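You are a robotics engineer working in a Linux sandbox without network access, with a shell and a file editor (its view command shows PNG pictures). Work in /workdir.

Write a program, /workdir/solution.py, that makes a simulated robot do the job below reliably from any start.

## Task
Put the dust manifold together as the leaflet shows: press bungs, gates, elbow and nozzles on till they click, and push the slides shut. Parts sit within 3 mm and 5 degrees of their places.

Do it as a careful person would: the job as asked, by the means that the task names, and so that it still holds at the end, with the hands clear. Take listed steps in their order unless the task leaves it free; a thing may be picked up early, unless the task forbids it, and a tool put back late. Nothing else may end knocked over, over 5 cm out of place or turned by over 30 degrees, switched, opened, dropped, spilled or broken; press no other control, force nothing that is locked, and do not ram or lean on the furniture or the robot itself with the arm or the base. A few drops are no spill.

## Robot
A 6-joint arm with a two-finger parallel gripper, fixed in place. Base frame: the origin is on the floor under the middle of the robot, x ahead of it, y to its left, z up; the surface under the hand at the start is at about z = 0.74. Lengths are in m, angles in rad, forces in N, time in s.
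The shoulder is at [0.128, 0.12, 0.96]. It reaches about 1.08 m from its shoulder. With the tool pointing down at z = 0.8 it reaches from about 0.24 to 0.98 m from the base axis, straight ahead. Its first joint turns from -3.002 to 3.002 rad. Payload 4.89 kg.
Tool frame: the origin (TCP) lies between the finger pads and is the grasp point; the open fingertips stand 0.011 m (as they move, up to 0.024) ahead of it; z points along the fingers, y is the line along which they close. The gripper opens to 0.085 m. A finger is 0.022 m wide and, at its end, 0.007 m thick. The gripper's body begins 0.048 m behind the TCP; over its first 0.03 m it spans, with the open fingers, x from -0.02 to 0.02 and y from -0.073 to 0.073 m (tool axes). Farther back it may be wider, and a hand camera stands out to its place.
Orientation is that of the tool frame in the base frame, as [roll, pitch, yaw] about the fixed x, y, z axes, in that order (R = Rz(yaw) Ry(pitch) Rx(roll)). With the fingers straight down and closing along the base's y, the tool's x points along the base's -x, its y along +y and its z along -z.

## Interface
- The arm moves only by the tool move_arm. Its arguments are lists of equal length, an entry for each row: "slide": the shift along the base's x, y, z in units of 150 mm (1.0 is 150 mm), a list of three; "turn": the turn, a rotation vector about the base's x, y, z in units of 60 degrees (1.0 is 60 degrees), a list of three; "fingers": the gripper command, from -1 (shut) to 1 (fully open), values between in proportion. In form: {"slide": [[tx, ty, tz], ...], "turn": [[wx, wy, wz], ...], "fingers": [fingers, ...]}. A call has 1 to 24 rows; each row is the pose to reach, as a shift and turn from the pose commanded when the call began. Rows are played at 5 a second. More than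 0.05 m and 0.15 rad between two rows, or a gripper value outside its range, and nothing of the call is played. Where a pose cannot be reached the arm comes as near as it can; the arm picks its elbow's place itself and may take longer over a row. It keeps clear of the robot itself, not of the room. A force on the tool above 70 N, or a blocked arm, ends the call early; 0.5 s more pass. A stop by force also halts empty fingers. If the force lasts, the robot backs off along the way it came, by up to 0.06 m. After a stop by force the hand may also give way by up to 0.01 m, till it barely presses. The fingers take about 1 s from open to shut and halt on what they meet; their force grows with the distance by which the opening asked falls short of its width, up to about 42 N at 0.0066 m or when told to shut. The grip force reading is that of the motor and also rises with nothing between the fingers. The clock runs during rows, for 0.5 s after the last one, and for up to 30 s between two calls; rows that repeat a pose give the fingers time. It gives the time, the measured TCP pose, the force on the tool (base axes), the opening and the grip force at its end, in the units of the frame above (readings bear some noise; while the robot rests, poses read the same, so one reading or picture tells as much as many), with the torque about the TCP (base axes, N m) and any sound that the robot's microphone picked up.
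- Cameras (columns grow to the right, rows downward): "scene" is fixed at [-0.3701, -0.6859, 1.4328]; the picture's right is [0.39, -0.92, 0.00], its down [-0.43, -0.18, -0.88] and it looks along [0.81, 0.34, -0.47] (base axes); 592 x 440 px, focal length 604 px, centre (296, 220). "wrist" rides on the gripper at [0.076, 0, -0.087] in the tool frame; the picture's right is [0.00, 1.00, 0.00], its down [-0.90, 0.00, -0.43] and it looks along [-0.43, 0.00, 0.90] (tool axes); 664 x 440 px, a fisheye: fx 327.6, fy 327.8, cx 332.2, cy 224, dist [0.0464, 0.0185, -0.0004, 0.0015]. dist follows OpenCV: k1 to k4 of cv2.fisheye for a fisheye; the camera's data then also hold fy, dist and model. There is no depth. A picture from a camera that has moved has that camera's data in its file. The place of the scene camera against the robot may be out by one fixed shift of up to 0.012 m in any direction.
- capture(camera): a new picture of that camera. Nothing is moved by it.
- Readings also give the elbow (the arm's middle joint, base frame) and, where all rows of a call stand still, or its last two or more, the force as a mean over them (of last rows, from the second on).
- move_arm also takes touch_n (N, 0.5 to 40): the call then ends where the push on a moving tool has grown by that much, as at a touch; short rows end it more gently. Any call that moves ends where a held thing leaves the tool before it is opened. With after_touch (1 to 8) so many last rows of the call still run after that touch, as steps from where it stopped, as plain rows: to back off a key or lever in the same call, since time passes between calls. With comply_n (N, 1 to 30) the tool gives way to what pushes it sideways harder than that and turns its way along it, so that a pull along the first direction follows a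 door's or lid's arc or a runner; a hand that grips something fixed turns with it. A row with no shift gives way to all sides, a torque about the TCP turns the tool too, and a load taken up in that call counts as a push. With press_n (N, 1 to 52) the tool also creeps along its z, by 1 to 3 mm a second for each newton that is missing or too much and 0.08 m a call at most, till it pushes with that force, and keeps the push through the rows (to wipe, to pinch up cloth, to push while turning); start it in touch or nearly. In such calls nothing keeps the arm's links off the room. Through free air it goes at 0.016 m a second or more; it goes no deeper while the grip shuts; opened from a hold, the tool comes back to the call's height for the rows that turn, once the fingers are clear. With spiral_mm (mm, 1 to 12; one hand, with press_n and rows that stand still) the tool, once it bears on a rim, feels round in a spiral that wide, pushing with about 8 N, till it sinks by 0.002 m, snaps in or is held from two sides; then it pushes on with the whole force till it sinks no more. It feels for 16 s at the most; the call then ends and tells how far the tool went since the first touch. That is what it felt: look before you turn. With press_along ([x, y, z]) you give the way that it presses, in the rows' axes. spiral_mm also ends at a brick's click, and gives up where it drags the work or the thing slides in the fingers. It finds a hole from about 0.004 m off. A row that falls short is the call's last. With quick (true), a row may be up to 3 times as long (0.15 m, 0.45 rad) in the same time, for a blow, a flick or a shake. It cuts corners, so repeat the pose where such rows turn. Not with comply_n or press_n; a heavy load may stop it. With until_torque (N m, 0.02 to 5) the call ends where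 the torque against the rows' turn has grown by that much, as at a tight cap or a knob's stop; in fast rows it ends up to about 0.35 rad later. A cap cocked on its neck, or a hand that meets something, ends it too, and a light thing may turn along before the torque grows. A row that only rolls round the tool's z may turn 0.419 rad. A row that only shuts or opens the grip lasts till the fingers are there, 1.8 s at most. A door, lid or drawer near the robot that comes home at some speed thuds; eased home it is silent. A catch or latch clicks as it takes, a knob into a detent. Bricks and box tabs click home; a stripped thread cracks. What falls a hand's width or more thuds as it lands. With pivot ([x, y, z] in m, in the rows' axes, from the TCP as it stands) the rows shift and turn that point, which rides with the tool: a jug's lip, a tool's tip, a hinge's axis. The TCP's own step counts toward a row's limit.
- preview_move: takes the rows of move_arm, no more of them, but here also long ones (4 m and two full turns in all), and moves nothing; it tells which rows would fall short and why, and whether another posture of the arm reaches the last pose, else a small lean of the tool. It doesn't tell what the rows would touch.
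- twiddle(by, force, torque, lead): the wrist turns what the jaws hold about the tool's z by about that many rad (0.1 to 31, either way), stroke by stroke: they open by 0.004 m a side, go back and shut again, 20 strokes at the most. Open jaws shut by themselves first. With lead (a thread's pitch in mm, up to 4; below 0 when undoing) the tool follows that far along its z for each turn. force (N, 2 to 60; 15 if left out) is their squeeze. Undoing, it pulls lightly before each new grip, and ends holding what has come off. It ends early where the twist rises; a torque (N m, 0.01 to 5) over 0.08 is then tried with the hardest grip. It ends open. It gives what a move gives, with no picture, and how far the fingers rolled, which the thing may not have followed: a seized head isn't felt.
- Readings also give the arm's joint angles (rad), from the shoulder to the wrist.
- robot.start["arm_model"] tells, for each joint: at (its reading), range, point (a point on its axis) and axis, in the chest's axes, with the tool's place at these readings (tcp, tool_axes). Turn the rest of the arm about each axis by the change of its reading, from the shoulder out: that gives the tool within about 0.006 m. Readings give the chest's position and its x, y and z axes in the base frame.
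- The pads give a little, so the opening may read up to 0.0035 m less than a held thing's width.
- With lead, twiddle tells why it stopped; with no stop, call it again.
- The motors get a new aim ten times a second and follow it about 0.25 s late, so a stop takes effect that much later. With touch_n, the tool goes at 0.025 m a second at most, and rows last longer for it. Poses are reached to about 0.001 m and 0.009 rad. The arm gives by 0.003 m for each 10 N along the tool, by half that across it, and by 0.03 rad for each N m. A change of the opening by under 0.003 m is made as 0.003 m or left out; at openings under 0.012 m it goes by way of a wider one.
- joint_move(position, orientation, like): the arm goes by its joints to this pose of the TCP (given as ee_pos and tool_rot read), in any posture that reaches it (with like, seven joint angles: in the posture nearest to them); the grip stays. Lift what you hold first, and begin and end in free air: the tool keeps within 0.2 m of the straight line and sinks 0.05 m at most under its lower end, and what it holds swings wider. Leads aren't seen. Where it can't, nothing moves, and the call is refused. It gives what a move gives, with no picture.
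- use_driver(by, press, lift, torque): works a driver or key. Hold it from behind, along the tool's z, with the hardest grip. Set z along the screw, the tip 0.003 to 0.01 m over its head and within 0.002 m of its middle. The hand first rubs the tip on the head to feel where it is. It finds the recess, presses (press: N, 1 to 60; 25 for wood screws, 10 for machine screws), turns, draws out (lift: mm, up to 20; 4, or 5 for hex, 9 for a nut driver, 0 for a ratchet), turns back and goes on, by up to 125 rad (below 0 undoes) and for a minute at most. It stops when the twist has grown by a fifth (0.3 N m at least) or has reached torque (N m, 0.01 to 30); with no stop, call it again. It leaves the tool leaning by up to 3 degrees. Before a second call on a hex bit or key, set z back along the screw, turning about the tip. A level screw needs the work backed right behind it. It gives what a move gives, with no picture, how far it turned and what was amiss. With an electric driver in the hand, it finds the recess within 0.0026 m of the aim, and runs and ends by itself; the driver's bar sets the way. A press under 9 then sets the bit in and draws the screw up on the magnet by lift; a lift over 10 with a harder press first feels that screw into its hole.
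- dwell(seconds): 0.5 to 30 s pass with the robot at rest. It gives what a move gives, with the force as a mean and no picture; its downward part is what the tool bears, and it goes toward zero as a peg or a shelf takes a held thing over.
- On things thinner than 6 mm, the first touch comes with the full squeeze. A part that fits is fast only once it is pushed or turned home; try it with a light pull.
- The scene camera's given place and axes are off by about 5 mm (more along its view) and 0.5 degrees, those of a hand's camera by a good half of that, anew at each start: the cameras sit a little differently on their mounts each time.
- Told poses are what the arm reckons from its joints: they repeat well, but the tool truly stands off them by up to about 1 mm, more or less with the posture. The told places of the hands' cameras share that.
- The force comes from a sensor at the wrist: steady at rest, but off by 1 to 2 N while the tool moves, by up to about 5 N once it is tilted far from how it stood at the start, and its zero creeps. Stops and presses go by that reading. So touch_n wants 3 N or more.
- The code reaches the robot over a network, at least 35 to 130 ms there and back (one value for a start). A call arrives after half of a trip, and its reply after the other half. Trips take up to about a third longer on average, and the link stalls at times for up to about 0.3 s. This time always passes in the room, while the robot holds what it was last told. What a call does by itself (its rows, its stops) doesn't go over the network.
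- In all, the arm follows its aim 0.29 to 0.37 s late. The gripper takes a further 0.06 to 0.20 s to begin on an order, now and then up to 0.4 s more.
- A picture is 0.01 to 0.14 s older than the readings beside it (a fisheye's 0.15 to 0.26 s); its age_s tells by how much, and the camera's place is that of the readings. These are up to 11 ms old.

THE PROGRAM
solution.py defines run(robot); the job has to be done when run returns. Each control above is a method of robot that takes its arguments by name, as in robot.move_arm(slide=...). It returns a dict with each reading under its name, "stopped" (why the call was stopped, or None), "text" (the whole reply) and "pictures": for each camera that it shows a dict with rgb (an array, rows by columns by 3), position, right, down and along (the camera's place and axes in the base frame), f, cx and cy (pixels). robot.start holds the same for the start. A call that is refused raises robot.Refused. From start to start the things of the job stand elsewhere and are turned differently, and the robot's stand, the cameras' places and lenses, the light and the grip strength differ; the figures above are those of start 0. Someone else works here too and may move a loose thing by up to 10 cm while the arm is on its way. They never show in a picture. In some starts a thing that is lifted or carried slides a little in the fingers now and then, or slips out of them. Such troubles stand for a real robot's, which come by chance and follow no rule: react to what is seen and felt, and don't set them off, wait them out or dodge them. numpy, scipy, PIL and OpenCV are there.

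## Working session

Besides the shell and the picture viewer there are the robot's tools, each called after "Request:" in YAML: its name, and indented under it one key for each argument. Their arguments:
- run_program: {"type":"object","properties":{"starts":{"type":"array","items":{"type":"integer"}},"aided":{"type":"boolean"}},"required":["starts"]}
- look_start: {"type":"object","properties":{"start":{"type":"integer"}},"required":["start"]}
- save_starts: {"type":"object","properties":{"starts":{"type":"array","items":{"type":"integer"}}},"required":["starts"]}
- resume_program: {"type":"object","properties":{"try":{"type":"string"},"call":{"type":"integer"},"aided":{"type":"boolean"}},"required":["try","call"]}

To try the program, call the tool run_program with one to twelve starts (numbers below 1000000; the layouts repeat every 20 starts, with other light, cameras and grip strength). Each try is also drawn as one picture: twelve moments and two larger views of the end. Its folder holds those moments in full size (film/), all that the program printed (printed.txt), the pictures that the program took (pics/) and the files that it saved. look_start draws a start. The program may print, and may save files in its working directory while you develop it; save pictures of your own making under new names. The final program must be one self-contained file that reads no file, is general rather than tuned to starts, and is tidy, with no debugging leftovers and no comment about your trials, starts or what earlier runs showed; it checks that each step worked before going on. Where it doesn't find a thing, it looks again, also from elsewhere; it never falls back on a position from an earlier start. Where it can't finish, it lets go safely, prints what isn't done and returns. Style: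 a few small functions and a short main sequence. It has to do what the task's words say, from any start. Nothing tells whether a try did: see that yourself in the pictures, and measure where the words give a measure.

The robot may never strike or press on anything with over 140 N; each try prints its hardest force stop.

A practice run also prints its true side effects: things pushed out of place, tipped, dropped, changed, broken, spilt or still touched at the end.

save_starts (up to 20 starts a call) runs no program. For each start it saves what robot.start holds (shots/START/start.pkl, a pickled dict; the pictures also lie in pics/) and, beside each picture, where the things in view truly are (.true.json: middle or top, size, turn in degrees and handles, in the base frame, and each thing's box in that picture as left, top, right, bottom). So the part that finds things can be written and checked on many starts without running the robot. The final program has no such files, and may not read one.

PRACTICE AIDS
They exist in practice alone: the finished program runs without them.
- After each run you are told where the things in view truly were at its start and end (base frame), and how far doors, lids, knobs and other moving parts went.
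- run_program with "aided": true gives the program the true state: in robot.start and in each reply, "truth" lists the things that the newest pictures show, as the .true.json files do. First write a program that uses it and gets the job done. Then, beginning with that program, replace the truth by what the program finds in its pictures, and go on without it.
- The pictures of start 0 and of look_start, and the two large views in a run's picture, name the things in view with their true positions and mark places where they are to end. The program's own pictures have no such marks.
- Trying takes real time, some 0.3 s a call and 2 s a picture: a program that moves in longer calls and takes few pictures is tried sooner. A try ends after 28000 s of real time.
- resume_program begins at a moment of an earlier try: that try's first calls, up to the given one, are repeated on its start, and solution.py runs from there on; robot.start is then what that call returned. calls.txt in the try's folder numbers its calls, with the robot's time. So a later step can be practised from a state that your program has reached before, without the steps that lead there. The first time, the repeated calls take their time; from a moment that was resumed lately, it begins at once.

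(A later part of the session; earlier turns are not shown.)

```bash
cd /workdir && cat job.py && cat devlog.py && cat sm.sh
```

```text
# ------------------------------------------------------------------ the bench

GOOD = 0.38     # the score from which a part counts as seen


class Bench:
    """What is known of the manifold and of the parts round it."""

    def __init__(self, arm, manifold):
        self.arm, self.manifold = arm, manifold
        self.views, self.taken, self.bare = [], [], None
        self.skyline = manifold[2, 3] - MANIFOLD_HEIGHT + ELBOW.height + 10

    def level(self, point):
        """The height of board or table at a point; None on the manifold and off the bench."""
        x, y, _ = apply(inv(self.manifold), point)
        if abs(x) < 185 and -45 < y < 100 or abs(x) > 480 or not -260 < y < 170:
            return None
        on_board = abs(x) < 390 and -206 < y < 114
        return self.manifold[2, 3] - MANIFOLD_HEIGHT - (0 if on_board else BOARD_HEIGHT)

    def loose(self, shape, view):
        """Scores and poses of the loose parts of a shape in a view."""
        def level(point):
            return self.level(point) if view.scale(point) > 0.7 else None
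        yaw = heading(self.manifold @ inv(shape.grip))
        return [entry for entry in detect(shape, view, level, yaw) if entry[0] > GOOD]

    def survey(self, y):
        """Looks along the board, and picks a bare place in front of the manifold."""
        self.views, self.taken = [], []
        for x in (-280, 0, 280):
            self.arm.travel(looking_at(self.manifold @ shift(x, y, -MANIFOLD_HEIGHT), 330),
                            self.skyline + 40, 85)
            self.views.append(self.arm.look())
        places = [self.manifold @ shift(x, -162, -MANIFOLD_HEIGHT) for x in (0, -84, 84, -168)]
        self.bare = min(places, key=lambda place: round(clutter(self.views[1], place), 1))

    def find(self, shape):
        """Where the nearest loose part of a shape stands; looks round again if none is known."""
        for y in (None, -70, 20, -160):
            if y is not None:
                self.survey(y)
            found = [(score, pose) for view in self.views for score, pose in self.loose(shape, view)
                     if all(gap(pose @ shift(*shape.middle), gone) > 35 for gone in self.taken)]
            log('find', shape.name, [('%.2f' % s, self.local(p)) for s, p in found][:3])  # DEV
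            if found:
                best = max(found, key=first)[0]
                return min((pose for score, pose in found if score > 0.6 * best),
                           key=lambda pose: gap(pose, shift(*SHOULDER)))
        raise Trouble("it is nowhere to be seen")

    def obstacles(self, view, spared):
        """Points on the tops of the manifold and of the loose parts, but for the one at a place."""
        row = at_height(self.manifold, self.skyline - 10)
        tops = [apply(self.manifold, block(range(-168, 169, 8), range(-34, 87, 8), [0])),
                apply(row, block(range(-154, 167, 8), range(-44, 29, 8), [0]))]
        for shape in PARTS:
            rim = outline(shape, shape.middle + (0, 0, 1000))[0] * (1, 1, 0) + (0, 0, shape.height)
            tops += [apply(pose, rim) for _, pose in self.loose(shape, view)
                     if gap(pose @ shift(*shape.middle), spared) > 35]
        return np.vstack(tops)

    def local(self, pose):  # DEV
        return show(inv(self.manifold) @ pose)  # DEV


def clutter(view, place):
    """The share of the board round a place that is covered by some part."""
    pixels = view.project(apply(place, block(range(-55, 56, 5), range(-35, 31, 5), [0])))
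    return np.max([sample(view.likeness(colour), pixels) for colour in (*TINTS, "pale")], 0).mean()


# ------------------------------------------------------------------ picking up

@dataclass
class Grasp:
    part: np.ndarray    # the part's pose; a round one counts as turned with the hand
    tool: np.ndarray    # in the part's frame
    opening: float
    ready: bool         # whether the part can be fitted in it


def grasp_at(shape, pose, yaw, tilt):
    part, tips = (pose, spin(yaw) @ shape.grip) if shape.period else (pose @ spin(yaw), shape.grip)
    if tilt and shape is SLIDE:     # across the handle's diagonal, which gains reach
        tips = shift(0, -7, 3) @ spin(18) @ shift(y=3)
    tips = shift(z=11 * np.sin(np.radians(tilt))) @ tips @ lean(tilt)
    ready = not (yaw and shape.period) and tilt <= (0 if shape is SLIDE else 10)
    return Grasp(part, hand_at(tips @ shift(z=fingertip(shape.width))),
                 shape.width + (SLACK if ready else 20), ready)


def grasps(shape, pose, home):
    """Ways to take a part, the plainest first; each leans as little as the arm's reach allows."""
    def reaches(grasp):
        places = [grasp.part] + [shift(z=25) @ home] * grasp.ready
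        return all(stretch(place @ grasp.tool) < MOST_STRETCH for place in places)

    ways = []
    for yaw in {0: (0, 30, -30, 60, -60, 90, -90), 90: (0, 90, -90), 360: (0,)}[shape.period]:
        leant = [grasp_at(shape, pose, yaw, tilt) for tilt in (0, 5, 10, 20, 25, 30, 35, 40, 45)]
        ways += list(filter(reaches, leant))[:1]
    if not ways:
        raise Trouble("it is out of reach")
    return ways


def hover_over(bench, shape, home):
    """Brings the open hand over a loose part; gives its pose and the view from there."""
    arm, pose = bench.arm, bench.find(shape)
    for _ in range(6):
        grasp = grasps(shape, pose, home)[0]
        arm.travel(grasp.part @ grasp.tool, bench.skyline + 25, 85)
        view = arm.look()
        near = [seen for _, seen in bench.loose(shape, view) if gap(seen, pose) < 70]
        log('hover', shape.name, [bench.local(p) for p in near])  # DEV
        if not near:
            bench.views = []
            pose = bench.find(shape)
            continue
        before, pose = pose, min(near, key=lambda seen: gap(seen, pose))
        if gap(before, pose) < 8:
            return pose, view
    raise Trouble("it is not where it was seen")


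def approach(bench, shape, home):
    """Picks a grasp that clears the part's neighbours, and looks at the part from close above."""
    arm, (pose, view) = bench.arm, hover_over(bench, shape, home)
    others = bench.obstacles(view, pose @ shift(*shape.middle))
    grasp = max(grasps(shape, pose, home),
                key=lambda way: min(room(way.part @ way.tool, way.opening, others), 4))
    hand, wide = grasp.part @ grasp.tool, max(grasp.opening, 64)
    over = max(shape.height - shape.grip[2, 3] + 12, 25 if grasp.ready else 35)
    while room(shift(z=over) @ hand, wide, others) < 4:
        over += 5
    log('grasp', round(heading(inv(pose @ hand_at(shape.grip)) @ hand)), 'room', round(room(hand, grasp.opening, others)), 'over', round(over), '' if grasp.ready else 'FETCH')  # DEV
    arm.travel(hand, bench.skyline + 25)
    arm.go(within_reach(shift(z=over) @ hand), wide, step=20, rest=1)
    grasp.part, share = fit(shape, grasp.part, arm.look(), STANDING)
    log('near', bench.local(grasp.part), round(share, 2))  # DEV
    if share < 0.5:
        raise Trouble("it has moved")
    arm.go(within_reach(shift(z=over) @ grasp.part @ grasp.tool), grasp.opening, rest=3)
    return grasp


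def pick_up(bench, shape, home):
    """Grips a loose part; tells whether it can be fitted in that grasp."""
    arm, grasp = bench.arm, approach(bench, shape, home)
    hand = grasp.part @ grasp.tool
    if not arm.move(shift(z=8 * (shape is RING)) @ hand, step=4, touch_n=4):
        raise Trouble("the fingers met something on the way down")
    if shape is RING:
        pinch_ring(arm, hand[2, 3])
    else:
        arm.fingers(0)
    if not -3 < arm.opening - shape.width < 4:
        raise Trouble("the fingers missed it")
    bench.taken.append(grasp.part @ shift(*shape.middle))
    arm.held = inv(arm.pose) @ grasp.part
    arm.held[1, 3] = inv(grasp.tool)[1, 3]      # the fingers centre what they close on
    return grasp.ready


def pinch_ring(arm, height):
    """Takes a ring by the top of its wall, one fingertip resting on the disc inside it."""
    if not arm.feel((0, 0, height - 9 - arm.aim[2, 3]), 4) or arm.pose[2, 3] > height + 2:
        raise Trouble("the fingers did not come down beside its wall")
    on_disc = arm.pose[2, 3] > height - 3
    arm.move(shift(z=-2 if on_disc else 3) @ arm.aim, 13, rest=2)
    arm.fingers(7)


def carry(bench, shape, hand):
    """Takes the held part over everything else, to above a pose of the tool."""
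    bench.arm.travel(hand, bench.skyline + shape.grip[2, 3] + fingertip(shape.width))


def see_held(arm, shape, view):
    """Corrects the held part's pose in the fingers from a picture."""
    swing = 0.02 * np.abs(shape.grip[:2, 0]).round()    # about the line between the pads
    spread = (3, 3, 0.6, *swing, 0.015)

    def fitted(slip):
        return fit(shape, arm.part() @ slip, view, spread, WIDE_SEARCH)[::-1]

    share, pose = fitted(shift())
    if share < 0.7:
        slips = [shift(*apply(spin(heading(shape.grip)), (0, y, z)))
                 for y in (-8, -4, 0, 4, 8) for z in (0, -5, -10)]
        share, pose = max(map(fitted, slips), key=first)
    log('held', show(inv(arm.part()) @ pose), round(share, 2))  # DEV
    if share < 0.45:
        raise Trouble("it is not in the fingers as it should be")
    arm.held = inv(arm.pose) @ pose


def set_down(bench, shape):
    """Stands the held part on a bare place of the board."""
    arm = bench.arm
    hand = arm.hand_for(bench.bare @ spin(-heading(shape.grip)) @ shift(y=-shape.middle[1]))
    carry(bench, shape, hand)
    arm.go(shift(z=45) @ hand, step=20)
    arm.feel((0, 0, -50), 4, step=3)
    arm.release()
    arm.rise(bench.skyline + 25)
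    arm.travel(looking_at(bench.bare, 240), bench.skyline + 25, 85)
    bench.views.append(arm.look())
    bench.taken = [gone for gone in bench.taken if gap(gone, bench.bare) > 70]


# ------------------------------------------------------------------ fitting parts

SLIDE_IN_GATE = shift(0, -30, 18.3)
PROBES = [(0, 0), (0, 1), (0, -1), (1, 0), (-1, 0),     # offsets at which a seat is felt for
          (1, 1), (-1, 1), (1, -1), (-1, -1), (0, 2), (0, -2)]


@dataclass
class Step:
    part: Shape
    seat: Shape             # what it goes on or into
    seat_at: np.ndarray     # in the manifold's frame
    part_at: np.ndarray     # in the seat's frame
    fitter: object


def sight_seat(bench, step):
    """Looks past the held part at its seat; gives the pose that the part is to have."""
    arm, seat = bench.arm, bench.manifold @ step.seat_at
    carry(bench, step.part, hand_at(seat @ spin(heading(step.part.grip)) @ shift(70, 25)))
    view = arm.look()
    see_held(arm, step.part, view)
    seen, share = fit(step.seat, seat, view, STANDING, WIDE_SEARCH)
    log('seat', show(inv(seat) @ seen), round(share, 2))  # DEV
    if share < 0.5:
        raise Trouble(f"the {step.seat.name} is not where it should be")
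    bench.manifold = shift(*(seen - seat)[:3, 3]) @ bench.manifold
    return seen @ step.part_at


def bring(bench, shape, pose):
    """Holds the part at a pose, allowing for how it sits in the fingers."""
    arm = bench.arm
    carry(bench, shape, arm.hand_for(pose))
    arm.go(arm.hand_for(shift(z=8) @ pose), step=15, rest=1)
    see_held(arm, shape, arm.look())
    arm.go(arm.hand_for(pose), step=5, rest=1)


def offset(arm, home):
    """Where the held part is, in the frame of its place."""
    return (inv(home) @ arm.part())[:3, 3]


def sits(bench, shape, home, least):
    """Lifts the hand off a fitted part and looks whether that sits as it should."""
    arm, face = bench.arm, shape.face or shape
    bench.skyline = max(bench.skyline, home[2, 3] + shape.height + 10)
    for yaw in (0, 30):
        facing = home @ shift(*face.middle[:2], shape.middle[2]) @ spin(heading(shape.grip) - yaw)
        arm.travel(looking_at(facing, 190), bench.skyline + 25, 85)
        seen, share = fit(face, home, arm.look(), STANDING, WIDE_SEARCH)
        log('check', show(inv(home) @ seen), round(share, 2))  # DEV
        if share > least and gap(seen, home) < 3 and abs(heading(inv(home) @ seen)) < 5:
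            return True
    return False


def push_down(bench, top, opening, force):
    """Presses the two fingertips down on the top of a part."""
    arm = bench.arm
    hand = within_reach(hand_at(top @ shift(z=fingertip(opening))), top)
    arm.travel(hand, max(bench.skyline, top[2, 3] + 10) + 25)
    arm.fingers(opening)
    arm.go(shift(z=28) @ hand, step=20, rest=1)
    arm.feel((0, 0, -32 - 0.6 * force), force)
    log('pushed down', show(inv(hand) @ arm.pose), arm.heard)  # DEV


def press_on(bench, shape, home):
    """Works a push fit into its seat and presses till it clicks."""
    arm = bench.arm
    bring(bench, shape, shift(z=18) @ home)
    arm.heard = ""
    for x, y in PROBES:
        arm.go(arm.hand_for(home @ shift(1.2 * x, 1.2 * y, 18)), step=10, rest=1)
        arm.feel((0, 0, -24), 6)
        log('bears', x, y, show(inv(home) @ arm.part()))  # DEV
        if offset(arm, home)[2] > 7 and shape not in NOZZLES:   # a spiral would lever a gate off
            arm.play([arm.aim] * 2, press_n=8, spiral_mm=3, press_along=[0, 0, -1])
            log('spiral', show(inv(home) @ arm.part()), arm.heard)  # DEV
        if offset(arm, home)[2] < 7:
            break
    else:
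        raise Trouble("it does not enter its seat")
    for force in (16, 22, 30):
        if "snap" not in arm.heard or "pop" in arm.heard:
            arm.feel((0, 0, -4 - 0.6 * force), force)
            log('pressed', force, show(inv(home) @ arm.part()), arm.heard)  # DEV
    arm.release()
    for force in (30, 40):      # the fingers may have slid along its sides
        if "snap" not in arm.heard:
            top = home @ shift(z=shape.height) @ spin(heading(shape.grip))
            push_down(bench, top, shape.width - 12, force)
    clicked, arm.heard = "snap" in arm.heard, ""
    return sits(bench, shape, home, 0.6) and clicked


def lay_ring(bench, shape, home):
    """Lowers the ring round its spigot till the inner finger rests on that, and lets go."""
    arm = bench.arm
    bring(bench, shape, shift(z=SPIGOT_HEIGHT + 3) @ home)
    for x, y in PROBES[:5] + PROBES[:1]:
        arm.go(arm.hand_for(home @ shift(x, y, SPIGOT_HEIGHT + 3)), step=5, rest=1)
        arm.feel((0, 0, -13), 3, step=1)
        log('bears', x, y, show(inv(home) @ arm.part()))  # DEV
        if arm.pose[2, 3] - fingertip(arm.opening) < home[2, 3] + SPIGOT_HEIGHT + 1.5:
            break
    arm.release()
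    arm.fingers(40)     # strips it off, should it cling to the inner finger
    for yaw in (90, 0, 45, -45, 90, 0):
        if sits(bench, shape, home, 0.8):
            return True
        push_down(bench, home @ shift(z=shape.height) @ spin(yaw), 44, 10)
    return sits(bench, shape, home, 0.8)


def feed_slide(arm, home):
    """Feels for the slot with the blade's tip, and feeds it about half way in."""
    for x, z in PROBES:
        start = arm.hand_for(home @ shift(x, -63, z))
        arm.go(start, step=5, rest=1)
        arm.feel(12 * home[:3, 1], 4, step=1)
        log('probe', x, z, show(inv(home) @ arm.part()), arm.heard)  # DEV
        if offset(arm, home)[1] > -55:
            arm.feel(22 * home[:3, 1], 5)
            log('fed', show(inv(home) @ arm.part()), arm.heard)  # DEV
            if offset(arm, home)[1] > -42:
                return
        arm.go(start, step=5)
    raise Trouble("it does not enter its slot")


def push_in(bench, shape, home):
    """Feeds a slide into its gate, lets go, and pushes it shut with the fingertips."""
    arm, pusher = bench.arm, hand_at(home @ shift(0, -25, 4 + fingertip(14)))
    bring(bench, shape, home @ shift(y=-67))
    feed_slide(arm, home)
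    behind = shift(*(offset(arm, home)[1] - 10) * home[:3, 1]) @ pusher
    arm.release()
    for force in (3, 4, 5):
        arm.travel(behind, bench.skyline + 25)
        arm.go(behind, 14, step=20, rest=2)
        arm.move(shift(*-4 * home[:3, 1]) @ pusher, step=3, touch_n=5)
        arm.feel(7 * home[:3, 1], force, step=0.8)
        short = (pusher - arm.pose)[:3, 3] @ home[:3, 1]
        log('pushed', round(short, 1), arm.heard)  # DEV
        arm.go(shift(*-6 * home[:3, 1]) @ arm.aim)
        reseat_gate(bench, home)
        if short < 2 and sits(bench, shape, home, 0.35):
            return True
    return False


def reseat_gate(bench, slide_home):
    """Presses a slide's gate on again if it was heard to come off."""
    if "pop" in bench.arm.heard:
        bench.arm.heard = ""
        push_down(bench, slide_home @ inv(SLIDE_IN_GATE) @ shift(z=GATES[0].height), 44, 30)


def free_hand(bench, shape):
    """After trouble: stands what is still held on the board, and takes the open hand up."""
    arm = bench.arm
    try:
        if arm.held is not None and abs(arm.opening - shape.width) < 4:
            set_down(bench, shape)
    except Trouble as trouble:
        print(f"{shape.name}: {trouble}")
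    arm.release()
    arm.move(within_reach(at_height(arm.aim, max(arm.aim[2, 3], bench.skyline + 25))), step=20)
    bench.views = []


def fit_part(bench, step):
    """Fetches a part and fits it, trying again after trouble; tells whether it sits."""
    for _ in range(10):
        home = bench.manifold @ step.seat_at @ step.part_at
        try:
            if step.part is SLIDE:
                reseat_gate(bench, home)
            if not pick_up(bench, step.part, home):
                set_down(bench, step.part)
            elif step.fitter(bench, step.part, sight_seat(bench, step)):
                return True
            else:
                raise Trouble("it does not sit as it should")
        except Trouble as trouble:
            print(f"{step.part.name}: {trouble}")
            log("TROUBLE", trouble)  # DEV
            bench.arm.look()  # DEV
            free_hand(bench, step.part)
    return False


def leaflet():
    """The steps, in the leaflet's order."""
    spigots = [shift(x) for x in SPIGOT_XS]
    gates = [(gate, spigot @ shift(z=8.3)) for gate, spigot in zip(GATES, spigots)]
    return ([Step(BUNG, HOLE, shift(*at), shift(z=-12), press_on) for at in HOLES]
            + [Step(RING, SPIGOT, at, shift(), lay_ring) for at in spigots]
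            + [Step(part, SPIGOT, at, shift(z=8.3), press_on)
               for part, at in zip(GATES + [ELBOW], spigots)]
            + [Step(SLIDE, *gate, SLIDE_IN_GATE, push_in) for gate in gates]
            + [Step(part, *gate, shift(z=27), press_on) for part, gate in zip(NOZZLES, gates)])


def run(robot):
    arm, steps = Arm(robot), leaflet()
    try:
        bench = Bench(arm, measure_manifold(arm, find_manifold(arm)))
    except Trouble as trouble:
        print(f"Nothing is fitted: {trouble}.")
        return
    for done, step in enumerate(steps):
        save_state(bench, step)  # DEV
        if not fit_part(bench, step):
            print("Not fitted:", ", ".join(left.part.name for left in steps[done:]))
            return
    print("The manifold is put together.")


# DEV-ONLY BELOW
import pickle, os
CALLS = [0]
def show(p):
    u = untwist(p)
    return "[%.1f %.1f %.1f | %.1f %.1f %.1f]" % (*u[:3], *np.degrees(u[3:]))
def log(*a):
    with open('log.txt', 'a') as f: print(*a, file=f)
def trace(arm, poses, options, reply):
    CALLS[0] += 1
    log('   #%d t%.0f n%d' % (CALLS[0], reply['time'], len(poses)), np.round(arm.pose[:3, 3], 1), 'off', np.round((arm.pose - arm.aim)[:3, 3], 1), 'F', np.round(arm.force, 1),
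        'w%.1f/%.0f g%.0f s%.0f' % (arm.opening, arm.asked, reply['gripper_force'], stretch(arm.pose)), options or '', reply.get('heard', ''), (arm.stopped or '')[11:50],
        reply['text'][:120].replace('\n', ' ') if 'spiral_mm' in options or 'short' in reply['text'] else '')
def keep(arm, picture):
    CALLS[0] += 1
    n = len([f for f in os.listdir('.') if f.startswith('k_')]) + 1
    log('   #%d pic %d' % (CALLS[0], n))
    pickle.dump(({k: v for k, v in picture.items() if k != 'rgb'}, arm.pose, arm.opening, arm.mount, arm.wood), open('k_%03d.pkl' % n, 'wb'))
def save_state(bench, step):
    log('=====', step.part.name, 'call', CALLS[0], 'manifold', show(bench.manifold))
    pickle.dump((bench.manifold, bench.arm.mount, bench.arm.wood, bench.skyline), open('state_%d.pkl' % CALLS[0], 'wb'))
def resumed(robot, path):
    arm = Arm(robot)
    m, arm.mount, arm.wood, skyline = pickle.load(open(path, 'rb'))
    bench = Bench(arm, m); bench.skyline = skyline
    return bench
# sm.sh RUNPREFIX : one-line summaries
cd /workdir; for d in runs/$1_*; do printf "%s" "${d#runs/}"; awk '/=====/{printf " %s:", substr($2,1,2) (($3=="call")?"":substr($3,1,1))} /^bears [-0-9]|^probe/{printf "."} /^spiral/{printf "S"} /FETCH/{printf "F"} /TROUBLE/{printf "T"} /pushed down/{printf "D"} /^pushed [-0-9]/{printf "p%s", $2} /pop/&&!/^   #/{printf "!"} /^check/{if($NF<0.8) printf "(%s)", $NF}' $d/log.txt; echo; done
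```

```bash
cd /workdir && cat vision.py
```

```text
"""Assembles the dust manifold: bungs, rings, gates, elbow, slides and nozzles.

Lengths are in mm and poses are 4x4 matrices in the base frame.  A part's frame has its
origin under its middle, z up, x along the row of spigots and y away from the labels.
"""
from dataclasses import dataclass, field
from operator import itemgetter

import cv2
import numpy as np
from scipy.spatial.transform import Rotation


# ------------------------------------------------------------------ poses

def shift(x=0.0, y=0.0, z=0.0):
    pose = np.eye(4)
    pose[:3, 3] = x, y, z
    return pose


def twist(step):
    """The pose for a shift step[:3] and a rotation vector step[3:]."""
    pose = shift(*step[:3])
    pose[:3, :3] = Rotation.from_rotvec(step[3:]).as_matrix()
    return pose


def untwist(pose):
    return np.r_[pose[:3, 3], Rotation.from_matrix(pose[:3, :3]).as_rotvec()]


def spin(degrees):
    return twist([0, 0, 0, 0, 0, np.radians(degrees)])


def lean(degrees):
    return twist([0, 0, 0, np.radians(degrees), 0, 0])


def gap(pose, other):
    return np.linalg.norm((pose - other)[:3, 3])


def at_height(pose, z):
    return shift(z=z - pose[2, 3]) @ pose


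def heading(pose):
    return np.degrees(np.arctan2(pose[1, 0], pose[0, 0]))


def apply(pose, points):
    return np.asarray(points) @ pose[:3, :3].T + pose[:3, 3]


def unit(vectors):
    return vectors / np.maximum(np.linalg.norm(vectors, axis=-1, keepdims=True), 1e-9)


inv, first = np.linalg.inv, itemgetter(0)


# ------------------------------------------------------------------ shapes

def circle(radius, x=0.0, y=0.0, z=0.0):
    angle = np.linspace(0, 2 * np.pi, 48, endpoint=False)
    return np.c_[x + radius * np.cos(angle), y + radius * np.sin(angle), np.full(48, z)]


def lathe(*profile):
    return np.vstack([circle(radius, z=z) for radius, z in profile])


def block(xs, ys, zs):
    return np.array([(x, y, z) for x in xs for y in ys for z in zs], float)


def bend(degrees, radius, ahead=0.0):
    """A section of the elbow's pipe, so far round its bend."""
    turn = shift(24, 0, 26) @ twist([0, 0, 0, 0, np.radians(degrees), 0]) @ shift(-24, 0, ahead)
    return apply(turn, circle(radius))


@dataclass(eq=False)
class Shape:
    name: str
    colour: str
    solids: list                                # convex pieces that make up its outline
    bores: list = field(default_factory=list)   # rims that are darker inside than outside
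    period: float = 0                           # degrees after which it repeats; 0 if round
    grip: np.ndarray = None                     # the fingertips' place; they close along its x
    width: float = 0                            # the opening at which they hold it
    face: "Shape" = None                        # what shows of it once fitted, if not all

    @property
    def middle(self):
        points = np.vstack(self.solids + self.bores)
        return (points.min(0) + points.max(0)) / 2

    @property
    def height(self):
        return np.vstack(self.solids)[:, 2].max()


def nozzle_shape(colour, radius, bore):
    solids = [lathe((19.5, 0), (19.5, 13)), lathe((24.8, 13), (24.8, 22.7)),
              lathe((radius + 0.6, 23), (radius + 0.2, 53), (radius - 0.8, 58.7))]
    return Shape(f"{colour} nozzle", colour, solids, grip=shift(z=26), width=2 * radius + 1,
                 face=Shape("mouth", colour, [], [circle(bore, z=58.7)]))


def gate_shape(colour):
    return Shape(f"{colour} gate", colour, [block((-27.75, 27.75), (-27.75, 27.75), (0.2, 39.7))],
                 [circle(20.4, z=39.8)], 90, shift(z=22), 56)


TABLE = 740
SPIGOT_XS = (-126, -42, 42, 126)
HOLES = ((-84, 57), (0, 57))
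BOARD_HEIGHT, MANIFOLD_HEIGHT, SPIGOT_HEIGHT = 19, 50, 22

SPIGOT = Shape("spigot", "black", [], [circle(17.3, z=SPIGOT_HEIGHT)])
HOLE = Shape("hole", "black", [], [circle(14.45)])
MANIFOLD = Shape("manifold", "black", [], [SPIGOT.bores[0] + (x, 0, 0) for x in SPIGOT_XS]
                 + [HOLE.bores[0] + (x, y, 0) for x, y in HOLES], 360)
BUNG = Shape("bung", "orange",
             [lathe((13.8, 0), (13.8, 12)), lathe((18.8, 12), (18.8, 24.3), (17.3, 25.9))],
             grip=shift(z=15), width=38)
RING = Shape("ring", "black", [lathe((26.8, 0.4), (26.8, 7.6))], grip=shift(22, 0, 5), width=8.6)
GATES = [gate_shape(colour) for colour in ("red", "blue", "yellow")]
NOZZLES = [nozzle_shape("red", 15.5, 13.4), nozzle_shape("blue", 12.3, 9.8),
           nozzle_shape("yellow", 18.0, 15.4)]
HANDLE = Shape("handle", "pale", [block((-21.7, 21.7), (-13.7, -0.3), [17.7])], period=360)
SLIDE = Shape("slide", "pale", HANDLE.solids + [block((-21.75, 21.75), (0, 60.8), [4.6])],
              period=360, grip=shift(0, -13, 3), width=44, face=HANDLE)
ELBOW = Shape("elbow", "grey",
              [lathe((24.3, 0), (24.3, 25.6)), np.vstack([bend(90, 24.3, 0.7), bend(90, 24.3, 15.7)])]
              + [np.vstack([bend(a, 22), bend(a + 15, 22)]) for a in range(0, 90, 15)],
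              period=360, grip=shift(z=28) @ spin(90), width=44)
PARTS = [BUNG, RING, SLIDE, ELBOW, *GATES, *NOZZLES]


def outline(shape, eye, spacing=2.5):
    """Points and tangents, in the shape's frame, along its outline as seen from eye."""
    if not shape.solids:
        return np.zeros((0, 3)), np.zeros((0, 3))
    along = unit(shape.middle - eye)
    right = unit(np.cross(along, [0.8, 0.6, 0.01]))
    across = np.array([right, np.cross(along, right)]).T * np.linalg.norm(shape.middle - eye)

    def flat(points):
        return (points - eye) @ across / ((points - eye) @ along)[:, None]

    hulls = [solid[cv2.convexHull(np.float32(flat(solid)), returnPoints=False)[:, 0]]
             for solid in shape.solids]
    corners = [flat(hull) for hull in hulls]
    sides = [np.roll(corner, -1, 0) - corner for corner in corners]
    points, tangents = [], []
    for i, hull in enumerate(hulls):
        way = np.r_[0, np.linalg.norm(sides[i], axis=1).cumsum()]
        place = np.interp(np.arange(spacing / 2, way[-1], spacing), way, np.arange(len(way)))
        edge = (np.roll(hull, -1, 0) - hull)[place.astype(int)]
        spot = hull[place.astype(int)] + edge * (place % 1)[:, None]
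        seen, free = flat(spot), np.ones(len(spot), bool)
        for j in set(range(len(hulls))) - {i}:
            normal = unit(sides[j][:, ::-1] * [1, -1])
            outside = (seen @ normal.T - (corners[j] * normal).sum(1)).max(1)
            free &= outside > (0.2 if j < i else -0.2)
        points.append(spot[free])
        tangents.append(unit(edge[free]))
    return np.vstack(points), np.vstack(tangents)


# ------------------------------------------------------------------ pictures

def fingertip(opening):
    """How far the fingertips stand ahead of the TCP."""
    return np.sqrt(57.15 ** 2 - (opening / 2 - 4.9) ** 2) - 32.4


def sample(image, pixels):
    pixels = np.float32(pixels)
    flat = pixels.reshape(len(pixels), -1, 2)
    values = cv2.remap(image, flat[..., 0], flat[..., 1], cv2.INTER_LINEAR,
                       borderMode=cv2.BORDER_REPLICATE)
    return values.reshape(pixels.shape[:-1] + image.shape[2:])


# Each colour's log(red / green) and log(blue / green), less those of the kit's wood.
TINTS = {"red": (0.62, 0.1), "blue": (-0.42, 0.58), "yellow": (0.15, -0.55), "orange": (0.4, -0.22),
         "grey": (-0.16, 0.3)}


class View:
    """A picture with its camera's model, and the tool's pose when it was taken."""

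    def __init__(self, picture, tool=None, opening=None, mount=np.eye(4), wood=None):
        self.rgb = cv2.GaussianBlur(np.float32(picture["rgb"]), (0, 0), 0.6)
        self.brightness = np.log(self.rgb.mean(2) + 8)
        smooth = np.log(cv2.GaussianBlur(self.rgb, (0, 0), 0.7) + 6)
        self.chroma = smooth[..., [0, 2]] - smooth[..., [1]]
        self.told = shift(*np.multiply(picture["position"], 1000))
        axes = np.array([picture["right"], picture["down"], picture["along"]]).T
        self.told[:3, :3] = Rotation.from_matrix(axes).as_matrix()
        self.camera = self.told @ mount
        self.focal = np.array([picture["f"], picture.get("fy", picture["f"])])
        self.centre = np.array([picture["cx"], picture["cy"]])
        self.fisheye = picture.get("dist") if picture.get("model") == "fisheye" else None
        self.tool, self.wood, self.maps = tool, wood, {}
        self.clear = np.zeros(self.brightness.shape, np.float32)
        self.clear[4:-4, 4:-4] = 1
        if tool is not None:
            self.mask_gripper(opening)

    def mask_gripper(self, opening):
        half, tip = opening / 2, fingertip(opening)
        for side in (np.array([1, 1, 1]), np.array([1, -1, 1])):
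            for piece in (block((-12, 12), (half - 0.7, half + 9), (tip - 40, tip + 1)),
                          block((-10, 10), (half + 7, half + 18), (tip - 40, tip - 7)),
                          block((-20, 20), (half - 0.7, half + 22), (tip - 50, tip - 37)),
                          block((-20, 20), (half + 15, half + 42), (-55, tip - 36)),
                          block((-22, 22), (0, half + 22), (-65, -48))):
                pixels = self.project(apply(self.tool, piece * side))
                cv2.fillConvexPoly(self.clear, cv2.convexHull(np.int32(pixels.round())), 0)
        self.clear = cv2.erode(self.clear, np.ones((3, 3)))

    def distort(self, angle):
        return angle * (1 + sum(k * angle ** (2 * i + 2) for i, k in enumerate(self.fisheye)))

    def project(self, points):
        local = apply(inv(self.camera), points)
        if self.fisheye is None:
            return self.centre + self.focal * local[..., :2] / np.maximum(local[..., 2:], 1e-3)
        angle = np.arctan2(np.linalg.norm(local[..., :2], axis=-1), local[..., 2])
        return self.centre + self.focal * unit(local[..., :2]) * self.distort(angle)[..., None]

    def scale(self, point):
        """Pixels per mm at a point."""
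        return self.focal[0] / np.linalg.norm(point - self.camera[:3, 3])

    def on_level(self, pixel, z):
        """The point at height z that the wrist camera sees at a pixel."""
        offset = (pixel - self.centre) / self.focal
        angles = np.linspace(0, 1.5, 600)
        angle = np.interp(np.linalg.norm(offset), self.distort(angles), angles)
        ray = self.camera[:3, :3] @ np.r_[unit(offset) * np.sin(angle), np.cos(angle)]
        return self.camera[:3, 3] + ray * (z - self.camera[2, 3]) / min(ray[2], -0.05)

    def trace(self, pose, points, tangents):
        """Pixels and outward normals of a shape's edge points."""
        pixels = self.project(apply(pose, points))
        along = unit(self.project(apply(pose, points + 0.1 * tangents)) - pixels)
        return pixels, along[:, ::-1] * [1, -1]

    def likeness(self, colour):
        """For each pixel, from 0 to 1, how well it goes with a part of that colour."""
        if colour not in self.maps:
            if colour == "black":
                around = cv2.morphologyEx(self.brightness, cv2.MORPH_CLOSE, np.ones((75, 75)))
                like = (around - self.brightness - 0.4) / 0.4
            elif colour == "pale":
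                own = cv2.GaussianBlur(self.chroma, (0, 0), 0.8) - self.wood
                like = np.minimum(0.01 - own[..., 0], 0.2 - own[..., 1]) / 0.05
            else:
                tint = np.array(TINTS[colour])
                own = self.chroma - self.wood
                share = own @ tint / (tint @ tint)
                stray = np.abs(own @ (tint[::-1] * [1, -1])) / (tint @ tint)
                like = (np.minimum(share, 1.4) - 1.7 * stray - 0.15) / 0.35
            self.maps[colour] = np.float32(np.clip(like, 0, 1))
        return self.maps[colour]


# ------------------------------------------------------------------ fitting shapes to pictures

def edge_offsets(view, pixels, normals, reach, colour):
    """How far along each normal the edge lies; nan where there is none.

    The edge leads out of the colour, or from dark to bright if no colour is given."""
    steps = np.arange(-reach - 2.5, reach + 2.51, 0.25)
    line = pixels[:, None] + steps[:, None] * normals[:, None]
    rgb = sum(sample(view.rgb, line + k * normals[:, None, ::-1] * [1, -1]) for k in (-1, 0, 1)) / 3
    slope = np.linalg.norm(rgb[:, 11:-7] - rgb[:, 7:-11], axis=2)
    before, peak, after = slope[:, :-2], slope[:, 1:-1], slope[:, 2:]
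    inside = sample(view.likeness(colour) if colour else -2 * view.brightness, line)
    agrees = np.clip(inside[:, 2:-18] - inside[:, 18:-2], -1, 1)
    steps = steps[10:-10]
    score = np.sqrt(peak) * (agrees + 0.1) * np.exp(-0.5 * (steps / reach) ** 2)
    score *= (peak >= before) & (peak > after) & (peak > 2.5)
    rows, best = np.arange(len(pixels)), score.argmax(1)
    before, peak, after = before[rows, best], peak[rows, best], after[rows, best]
    offsets = steps[best] + 0.125 * (before - after) / np.minimum(before - 2 * peak + after, -1e-6)
    return np.where(score[rows, best] > 0, offsets, np.nan)


def match(shape, pose, view, reach):
    """A function that gives the misses, in pixels, between a posed shape and the edges found.

    Also gives how many of the shape's edge points are in view."""
    groups = [(*outline(shape, apply(inv(pose), view.camera[:3, 3])), shape.colour)]
    groups += [(rim, unit(np.roll(rim, 1, 0) - np.roll(rim, -1, 0)), None) for rim in shape.bores]
    rows, in_view = [np.zeros((0, 7))], 0
    for points, tangents, colour in groups:
        if not len(points):
            continue
        pixels, normals = view.trace(pose, points, tangents)
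        offsets = edge_offsets(view, pixels, normals, reach, colour)
        clear = sample(view.clear, pixels) > 0.99
        found = np.c_[points, pixels + offsets[:, None] * normals, normals]
        rows.append(found[clear & np.isfinite(offsets)])
        in_view += clear.sum()
    points, edges, normals = np.split(np.vstack(rows), [3, 5], axis=1)
    return lambda at: ((view.project(apply(at, points)) - edges) * normals).sum(1), in_view


def solve(misses, spread, start, scale):
    """Robust least squares; each unknown is expected within its spread of zero."""
    free = np.flatnonzero(spread)
    spread, x = np.asarray(spread, float), start.copy()
    for _ in range(4):
        miss = misses(x)
        slopes = np.array([(misses(x + 1e-3 * spread * (np.arange(len(x)) == i)) - miss) / 1e-3
                           for i in free])
        weighted = slopes / (1 + (miss / scale) ** 2)
        strain = x[free] / spread[free]
        pull = 1 / (1 + (strain / 2) ** 2)
        x[free] -= spread[free] * np.linalg.solve(weighted @ slopes.T + np.diag(pull),
                                                  weighted @ miss + pull * strain)
    return x


def fit(shape, pose, view, spread, reaches=(5, 3, 2, 1.5)):
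    """Moves a shape onto its edges.  Gives the pose and the share of edge points that fit."""
    spread = np.array(spread, float) * [1, 1, 1, 1, 1, shape.period > 0]
    there, back, step = pose @ shift(*shape.middle), shift(*-shape.middle), np.zeros(6)
    for reach in reaches:
        misses, in_view = match(shape, there @ twist(step) @ back, view, reach)
        step = solve(lambda x: misses(there @ twist(x) @ back), spread, step, reach / 3)
    pose = there @ twist(step) @ back
    return pose, (np.abs(misses(pose)) < 1).sum() / max(in_view, 40)


STANDING = (10, 10, 0, 0, 0, 0.2)       # the spreads for a thing on a known level
WIDE_SEARCH = (9, 6, 4, 3, 2, 1.5)      # the reaches for one whose place is less sure


def contrast(shape, pose, view, shifts):
    """How well the shape's outline parts its colour from the rest, for each shift in pixels."""
    pixels, normals = view.trace(pose, *outline(shape, apply(inv(pose), view.camera[:3, 3]), 5))
    like, line = view.likeness(shape.colour), pixels + shifts[:, None]
    clear = sample(view.clear, line)
    step = sample(like, line - 3 * normals) - sample(like, line + 3 * normals)
    return (step * clear).sum(1) / np.maximum(clear.sum(1), 0.8 * len(pixels))


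def line_up(shape, poses, view, reach):
    """The best of some rough poses, moved sideways by up to reach mm to cover its colour."""
    middle = apply(poses[0], shape.middle)
    reach = round(reach * view.scale(middle) / 2) * 2
    shifts = np.mgrid[-reach:reach + 1:2, -reach:reach + 1:2].reshape(2, -1).T
    scores = np.array([contrast(shape, pose, view, shifts) for pose in poses])
    best, where = np.unravel_index(scores.argmax(), scores.shape)
    moved = view.on_level(view.project(middle) + shifts[where], middle[2])
    return shift(*moved - middle) @ poses[best]


def locate(shape, pose, view, spread):
    """Fits a part; gives its pose and a score up to 1 for how well outline and colour agree."""
    pose, share = fit(shape, pose, view, spread)
    return pose, share * contrast(shape, pose, view, np.zeros((1, 2)))[0]


def spots(shape, view):
    """The pixels round which most of the shape's colour lies."""
    size = view.focal[0] * 22 / (view.camera[2, 3] - TABLE - 40)
    blur = cv2.GaussianBlur(view.likeness(shape.colour) * view.clear, (0, 0), size)
    rows, columns = np.nonzero((blur == cv2.dilate(blur, np.ones((15, 15)))) & (blur > 0.1))
    return np.c_[columns, rows]


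def detect(shape, view, level, yaw):
    """Scores and poses of the shape, best first.

    level(point) gives the height of the surface there, or None where no part can stand."""
    found, back = [], shift(*-shape.middle)
    for pixel in spots(shape, view):
        z = level(view.on_level(pixel, TABLE + BOARD_HEIGHT + shape.middle[2]))
        if z is None:
            continue
        place = shift(*view.on_level(pixel, z + shape.middle[2]))
        turns = np.arange(-shape.period / 2, shape.period / 2, 9) if shape.period else [0]
        pose = line_up(shape, [place @ spin(yaw + turn) @ back for turn in turns], view, 18)
        ways = [pose, pose @ inv(back) @ spin(180) @ back][:1 + (shape.period == 360)]
        found.append(max((locate(shape, way, view, STANDING)[::-1] for way in ways), key=first))
    return sorted(found, key=first, reverse=True)


def dark_spots(view, xs, ys, z, radius):
    """A map of the level z that is high where a dark opening of that radius lies."""
    cell = xs[1] - xs[0]
    pixels = view.project(np.stack(np.broadcast_arrays(xs, ys[:, None], z), -1))
    level = cv2.GaussianBlur(sample(view.brightness, pixels), (0, 0), 1)
    around = [np.roll(level, np.int32(np.round(step[:2] / cell)), (0, 1))
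              for step in circle(1.5 * radius)[::6]]
    inside = cv2.GaussianBlur(level, (0, 0), 0.3 * radius / cell)
    return np.clip(np.sort(around, 0)[1] - inside, 0, 0.7) / 0.7 * sample(view.clear, pixels)


def guess_manifold(view, top):
    """A score up to 1 and a rough pose for the manifold's pattern of spigots and holes."""
    xs, ys = np.arange(-300, 1200, 3.0), np.arange(-1050, 1050, 3.0)
    spigots = dark_spots(view, xs, ys, top + SPIGOT_HEIGHT, 17.3)
    holes = dark_spots(view, xs, ys, top, 14.5)
    pattern = [(spigots, (x, 0, 0)) for x in SPIGOT_XS] + [(holes, (*at, 0)) for at in HOLES]
    best = (-1, None)
    for yaw in range(0, 360, 2):
        score = sum(np.roll(image, -np.int32(np.round(apply(spin(yaw), at)[1::-1] / 3)), (0, 1))
                    for image, at in pattern) / len(pattern)
        row, column = np.unravel_index(score.argmax(), score.shape)
        if score[row, column] > best[0]:
            best = (score[row, column], shift(xs[column], ys[row], top) @ spin(yaw))
    return best


def calibrate(views, manifold):
    """The wrist camera's offset on its mount and the manifold's pose, from turned views.

    The manifold's height is taken as given."""
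    spread, x = [4, 4, 4, 0.01, 0.01, 0.01, 10, 10, 0, 0, 0, 0.1], np.zeros(12)

    def place(step):
        for view in views:
            view.camera = view.told @ twist(step[:6])
        return manifold @ twist(step[6:])

    def all_misses(step):
        pose = place(step)
        return np.concatenate([misses(pose) for misses in matches])

    place(x)
    seen = [fit(MANIFOLD, manifold, view, (10, 10, 5, 0, 0, 0.1), (14, 9, 5, 3, 2))[0]
            for view in views]
    for reach in (3, 2, 1.5):
        matches = [match(MANIFOLD, pose, view, reach)[0] for pose, view in zip(seen, views)]
        x = solve(all_misses, spread, solve(all_misses, spread, x, 3 * reach - 4), 0.6)
        seen = [place(x)] * len(views)
    return twist(x[:6]), place(x), np.mean(np.abs(all_misses(x)) < 1)
```

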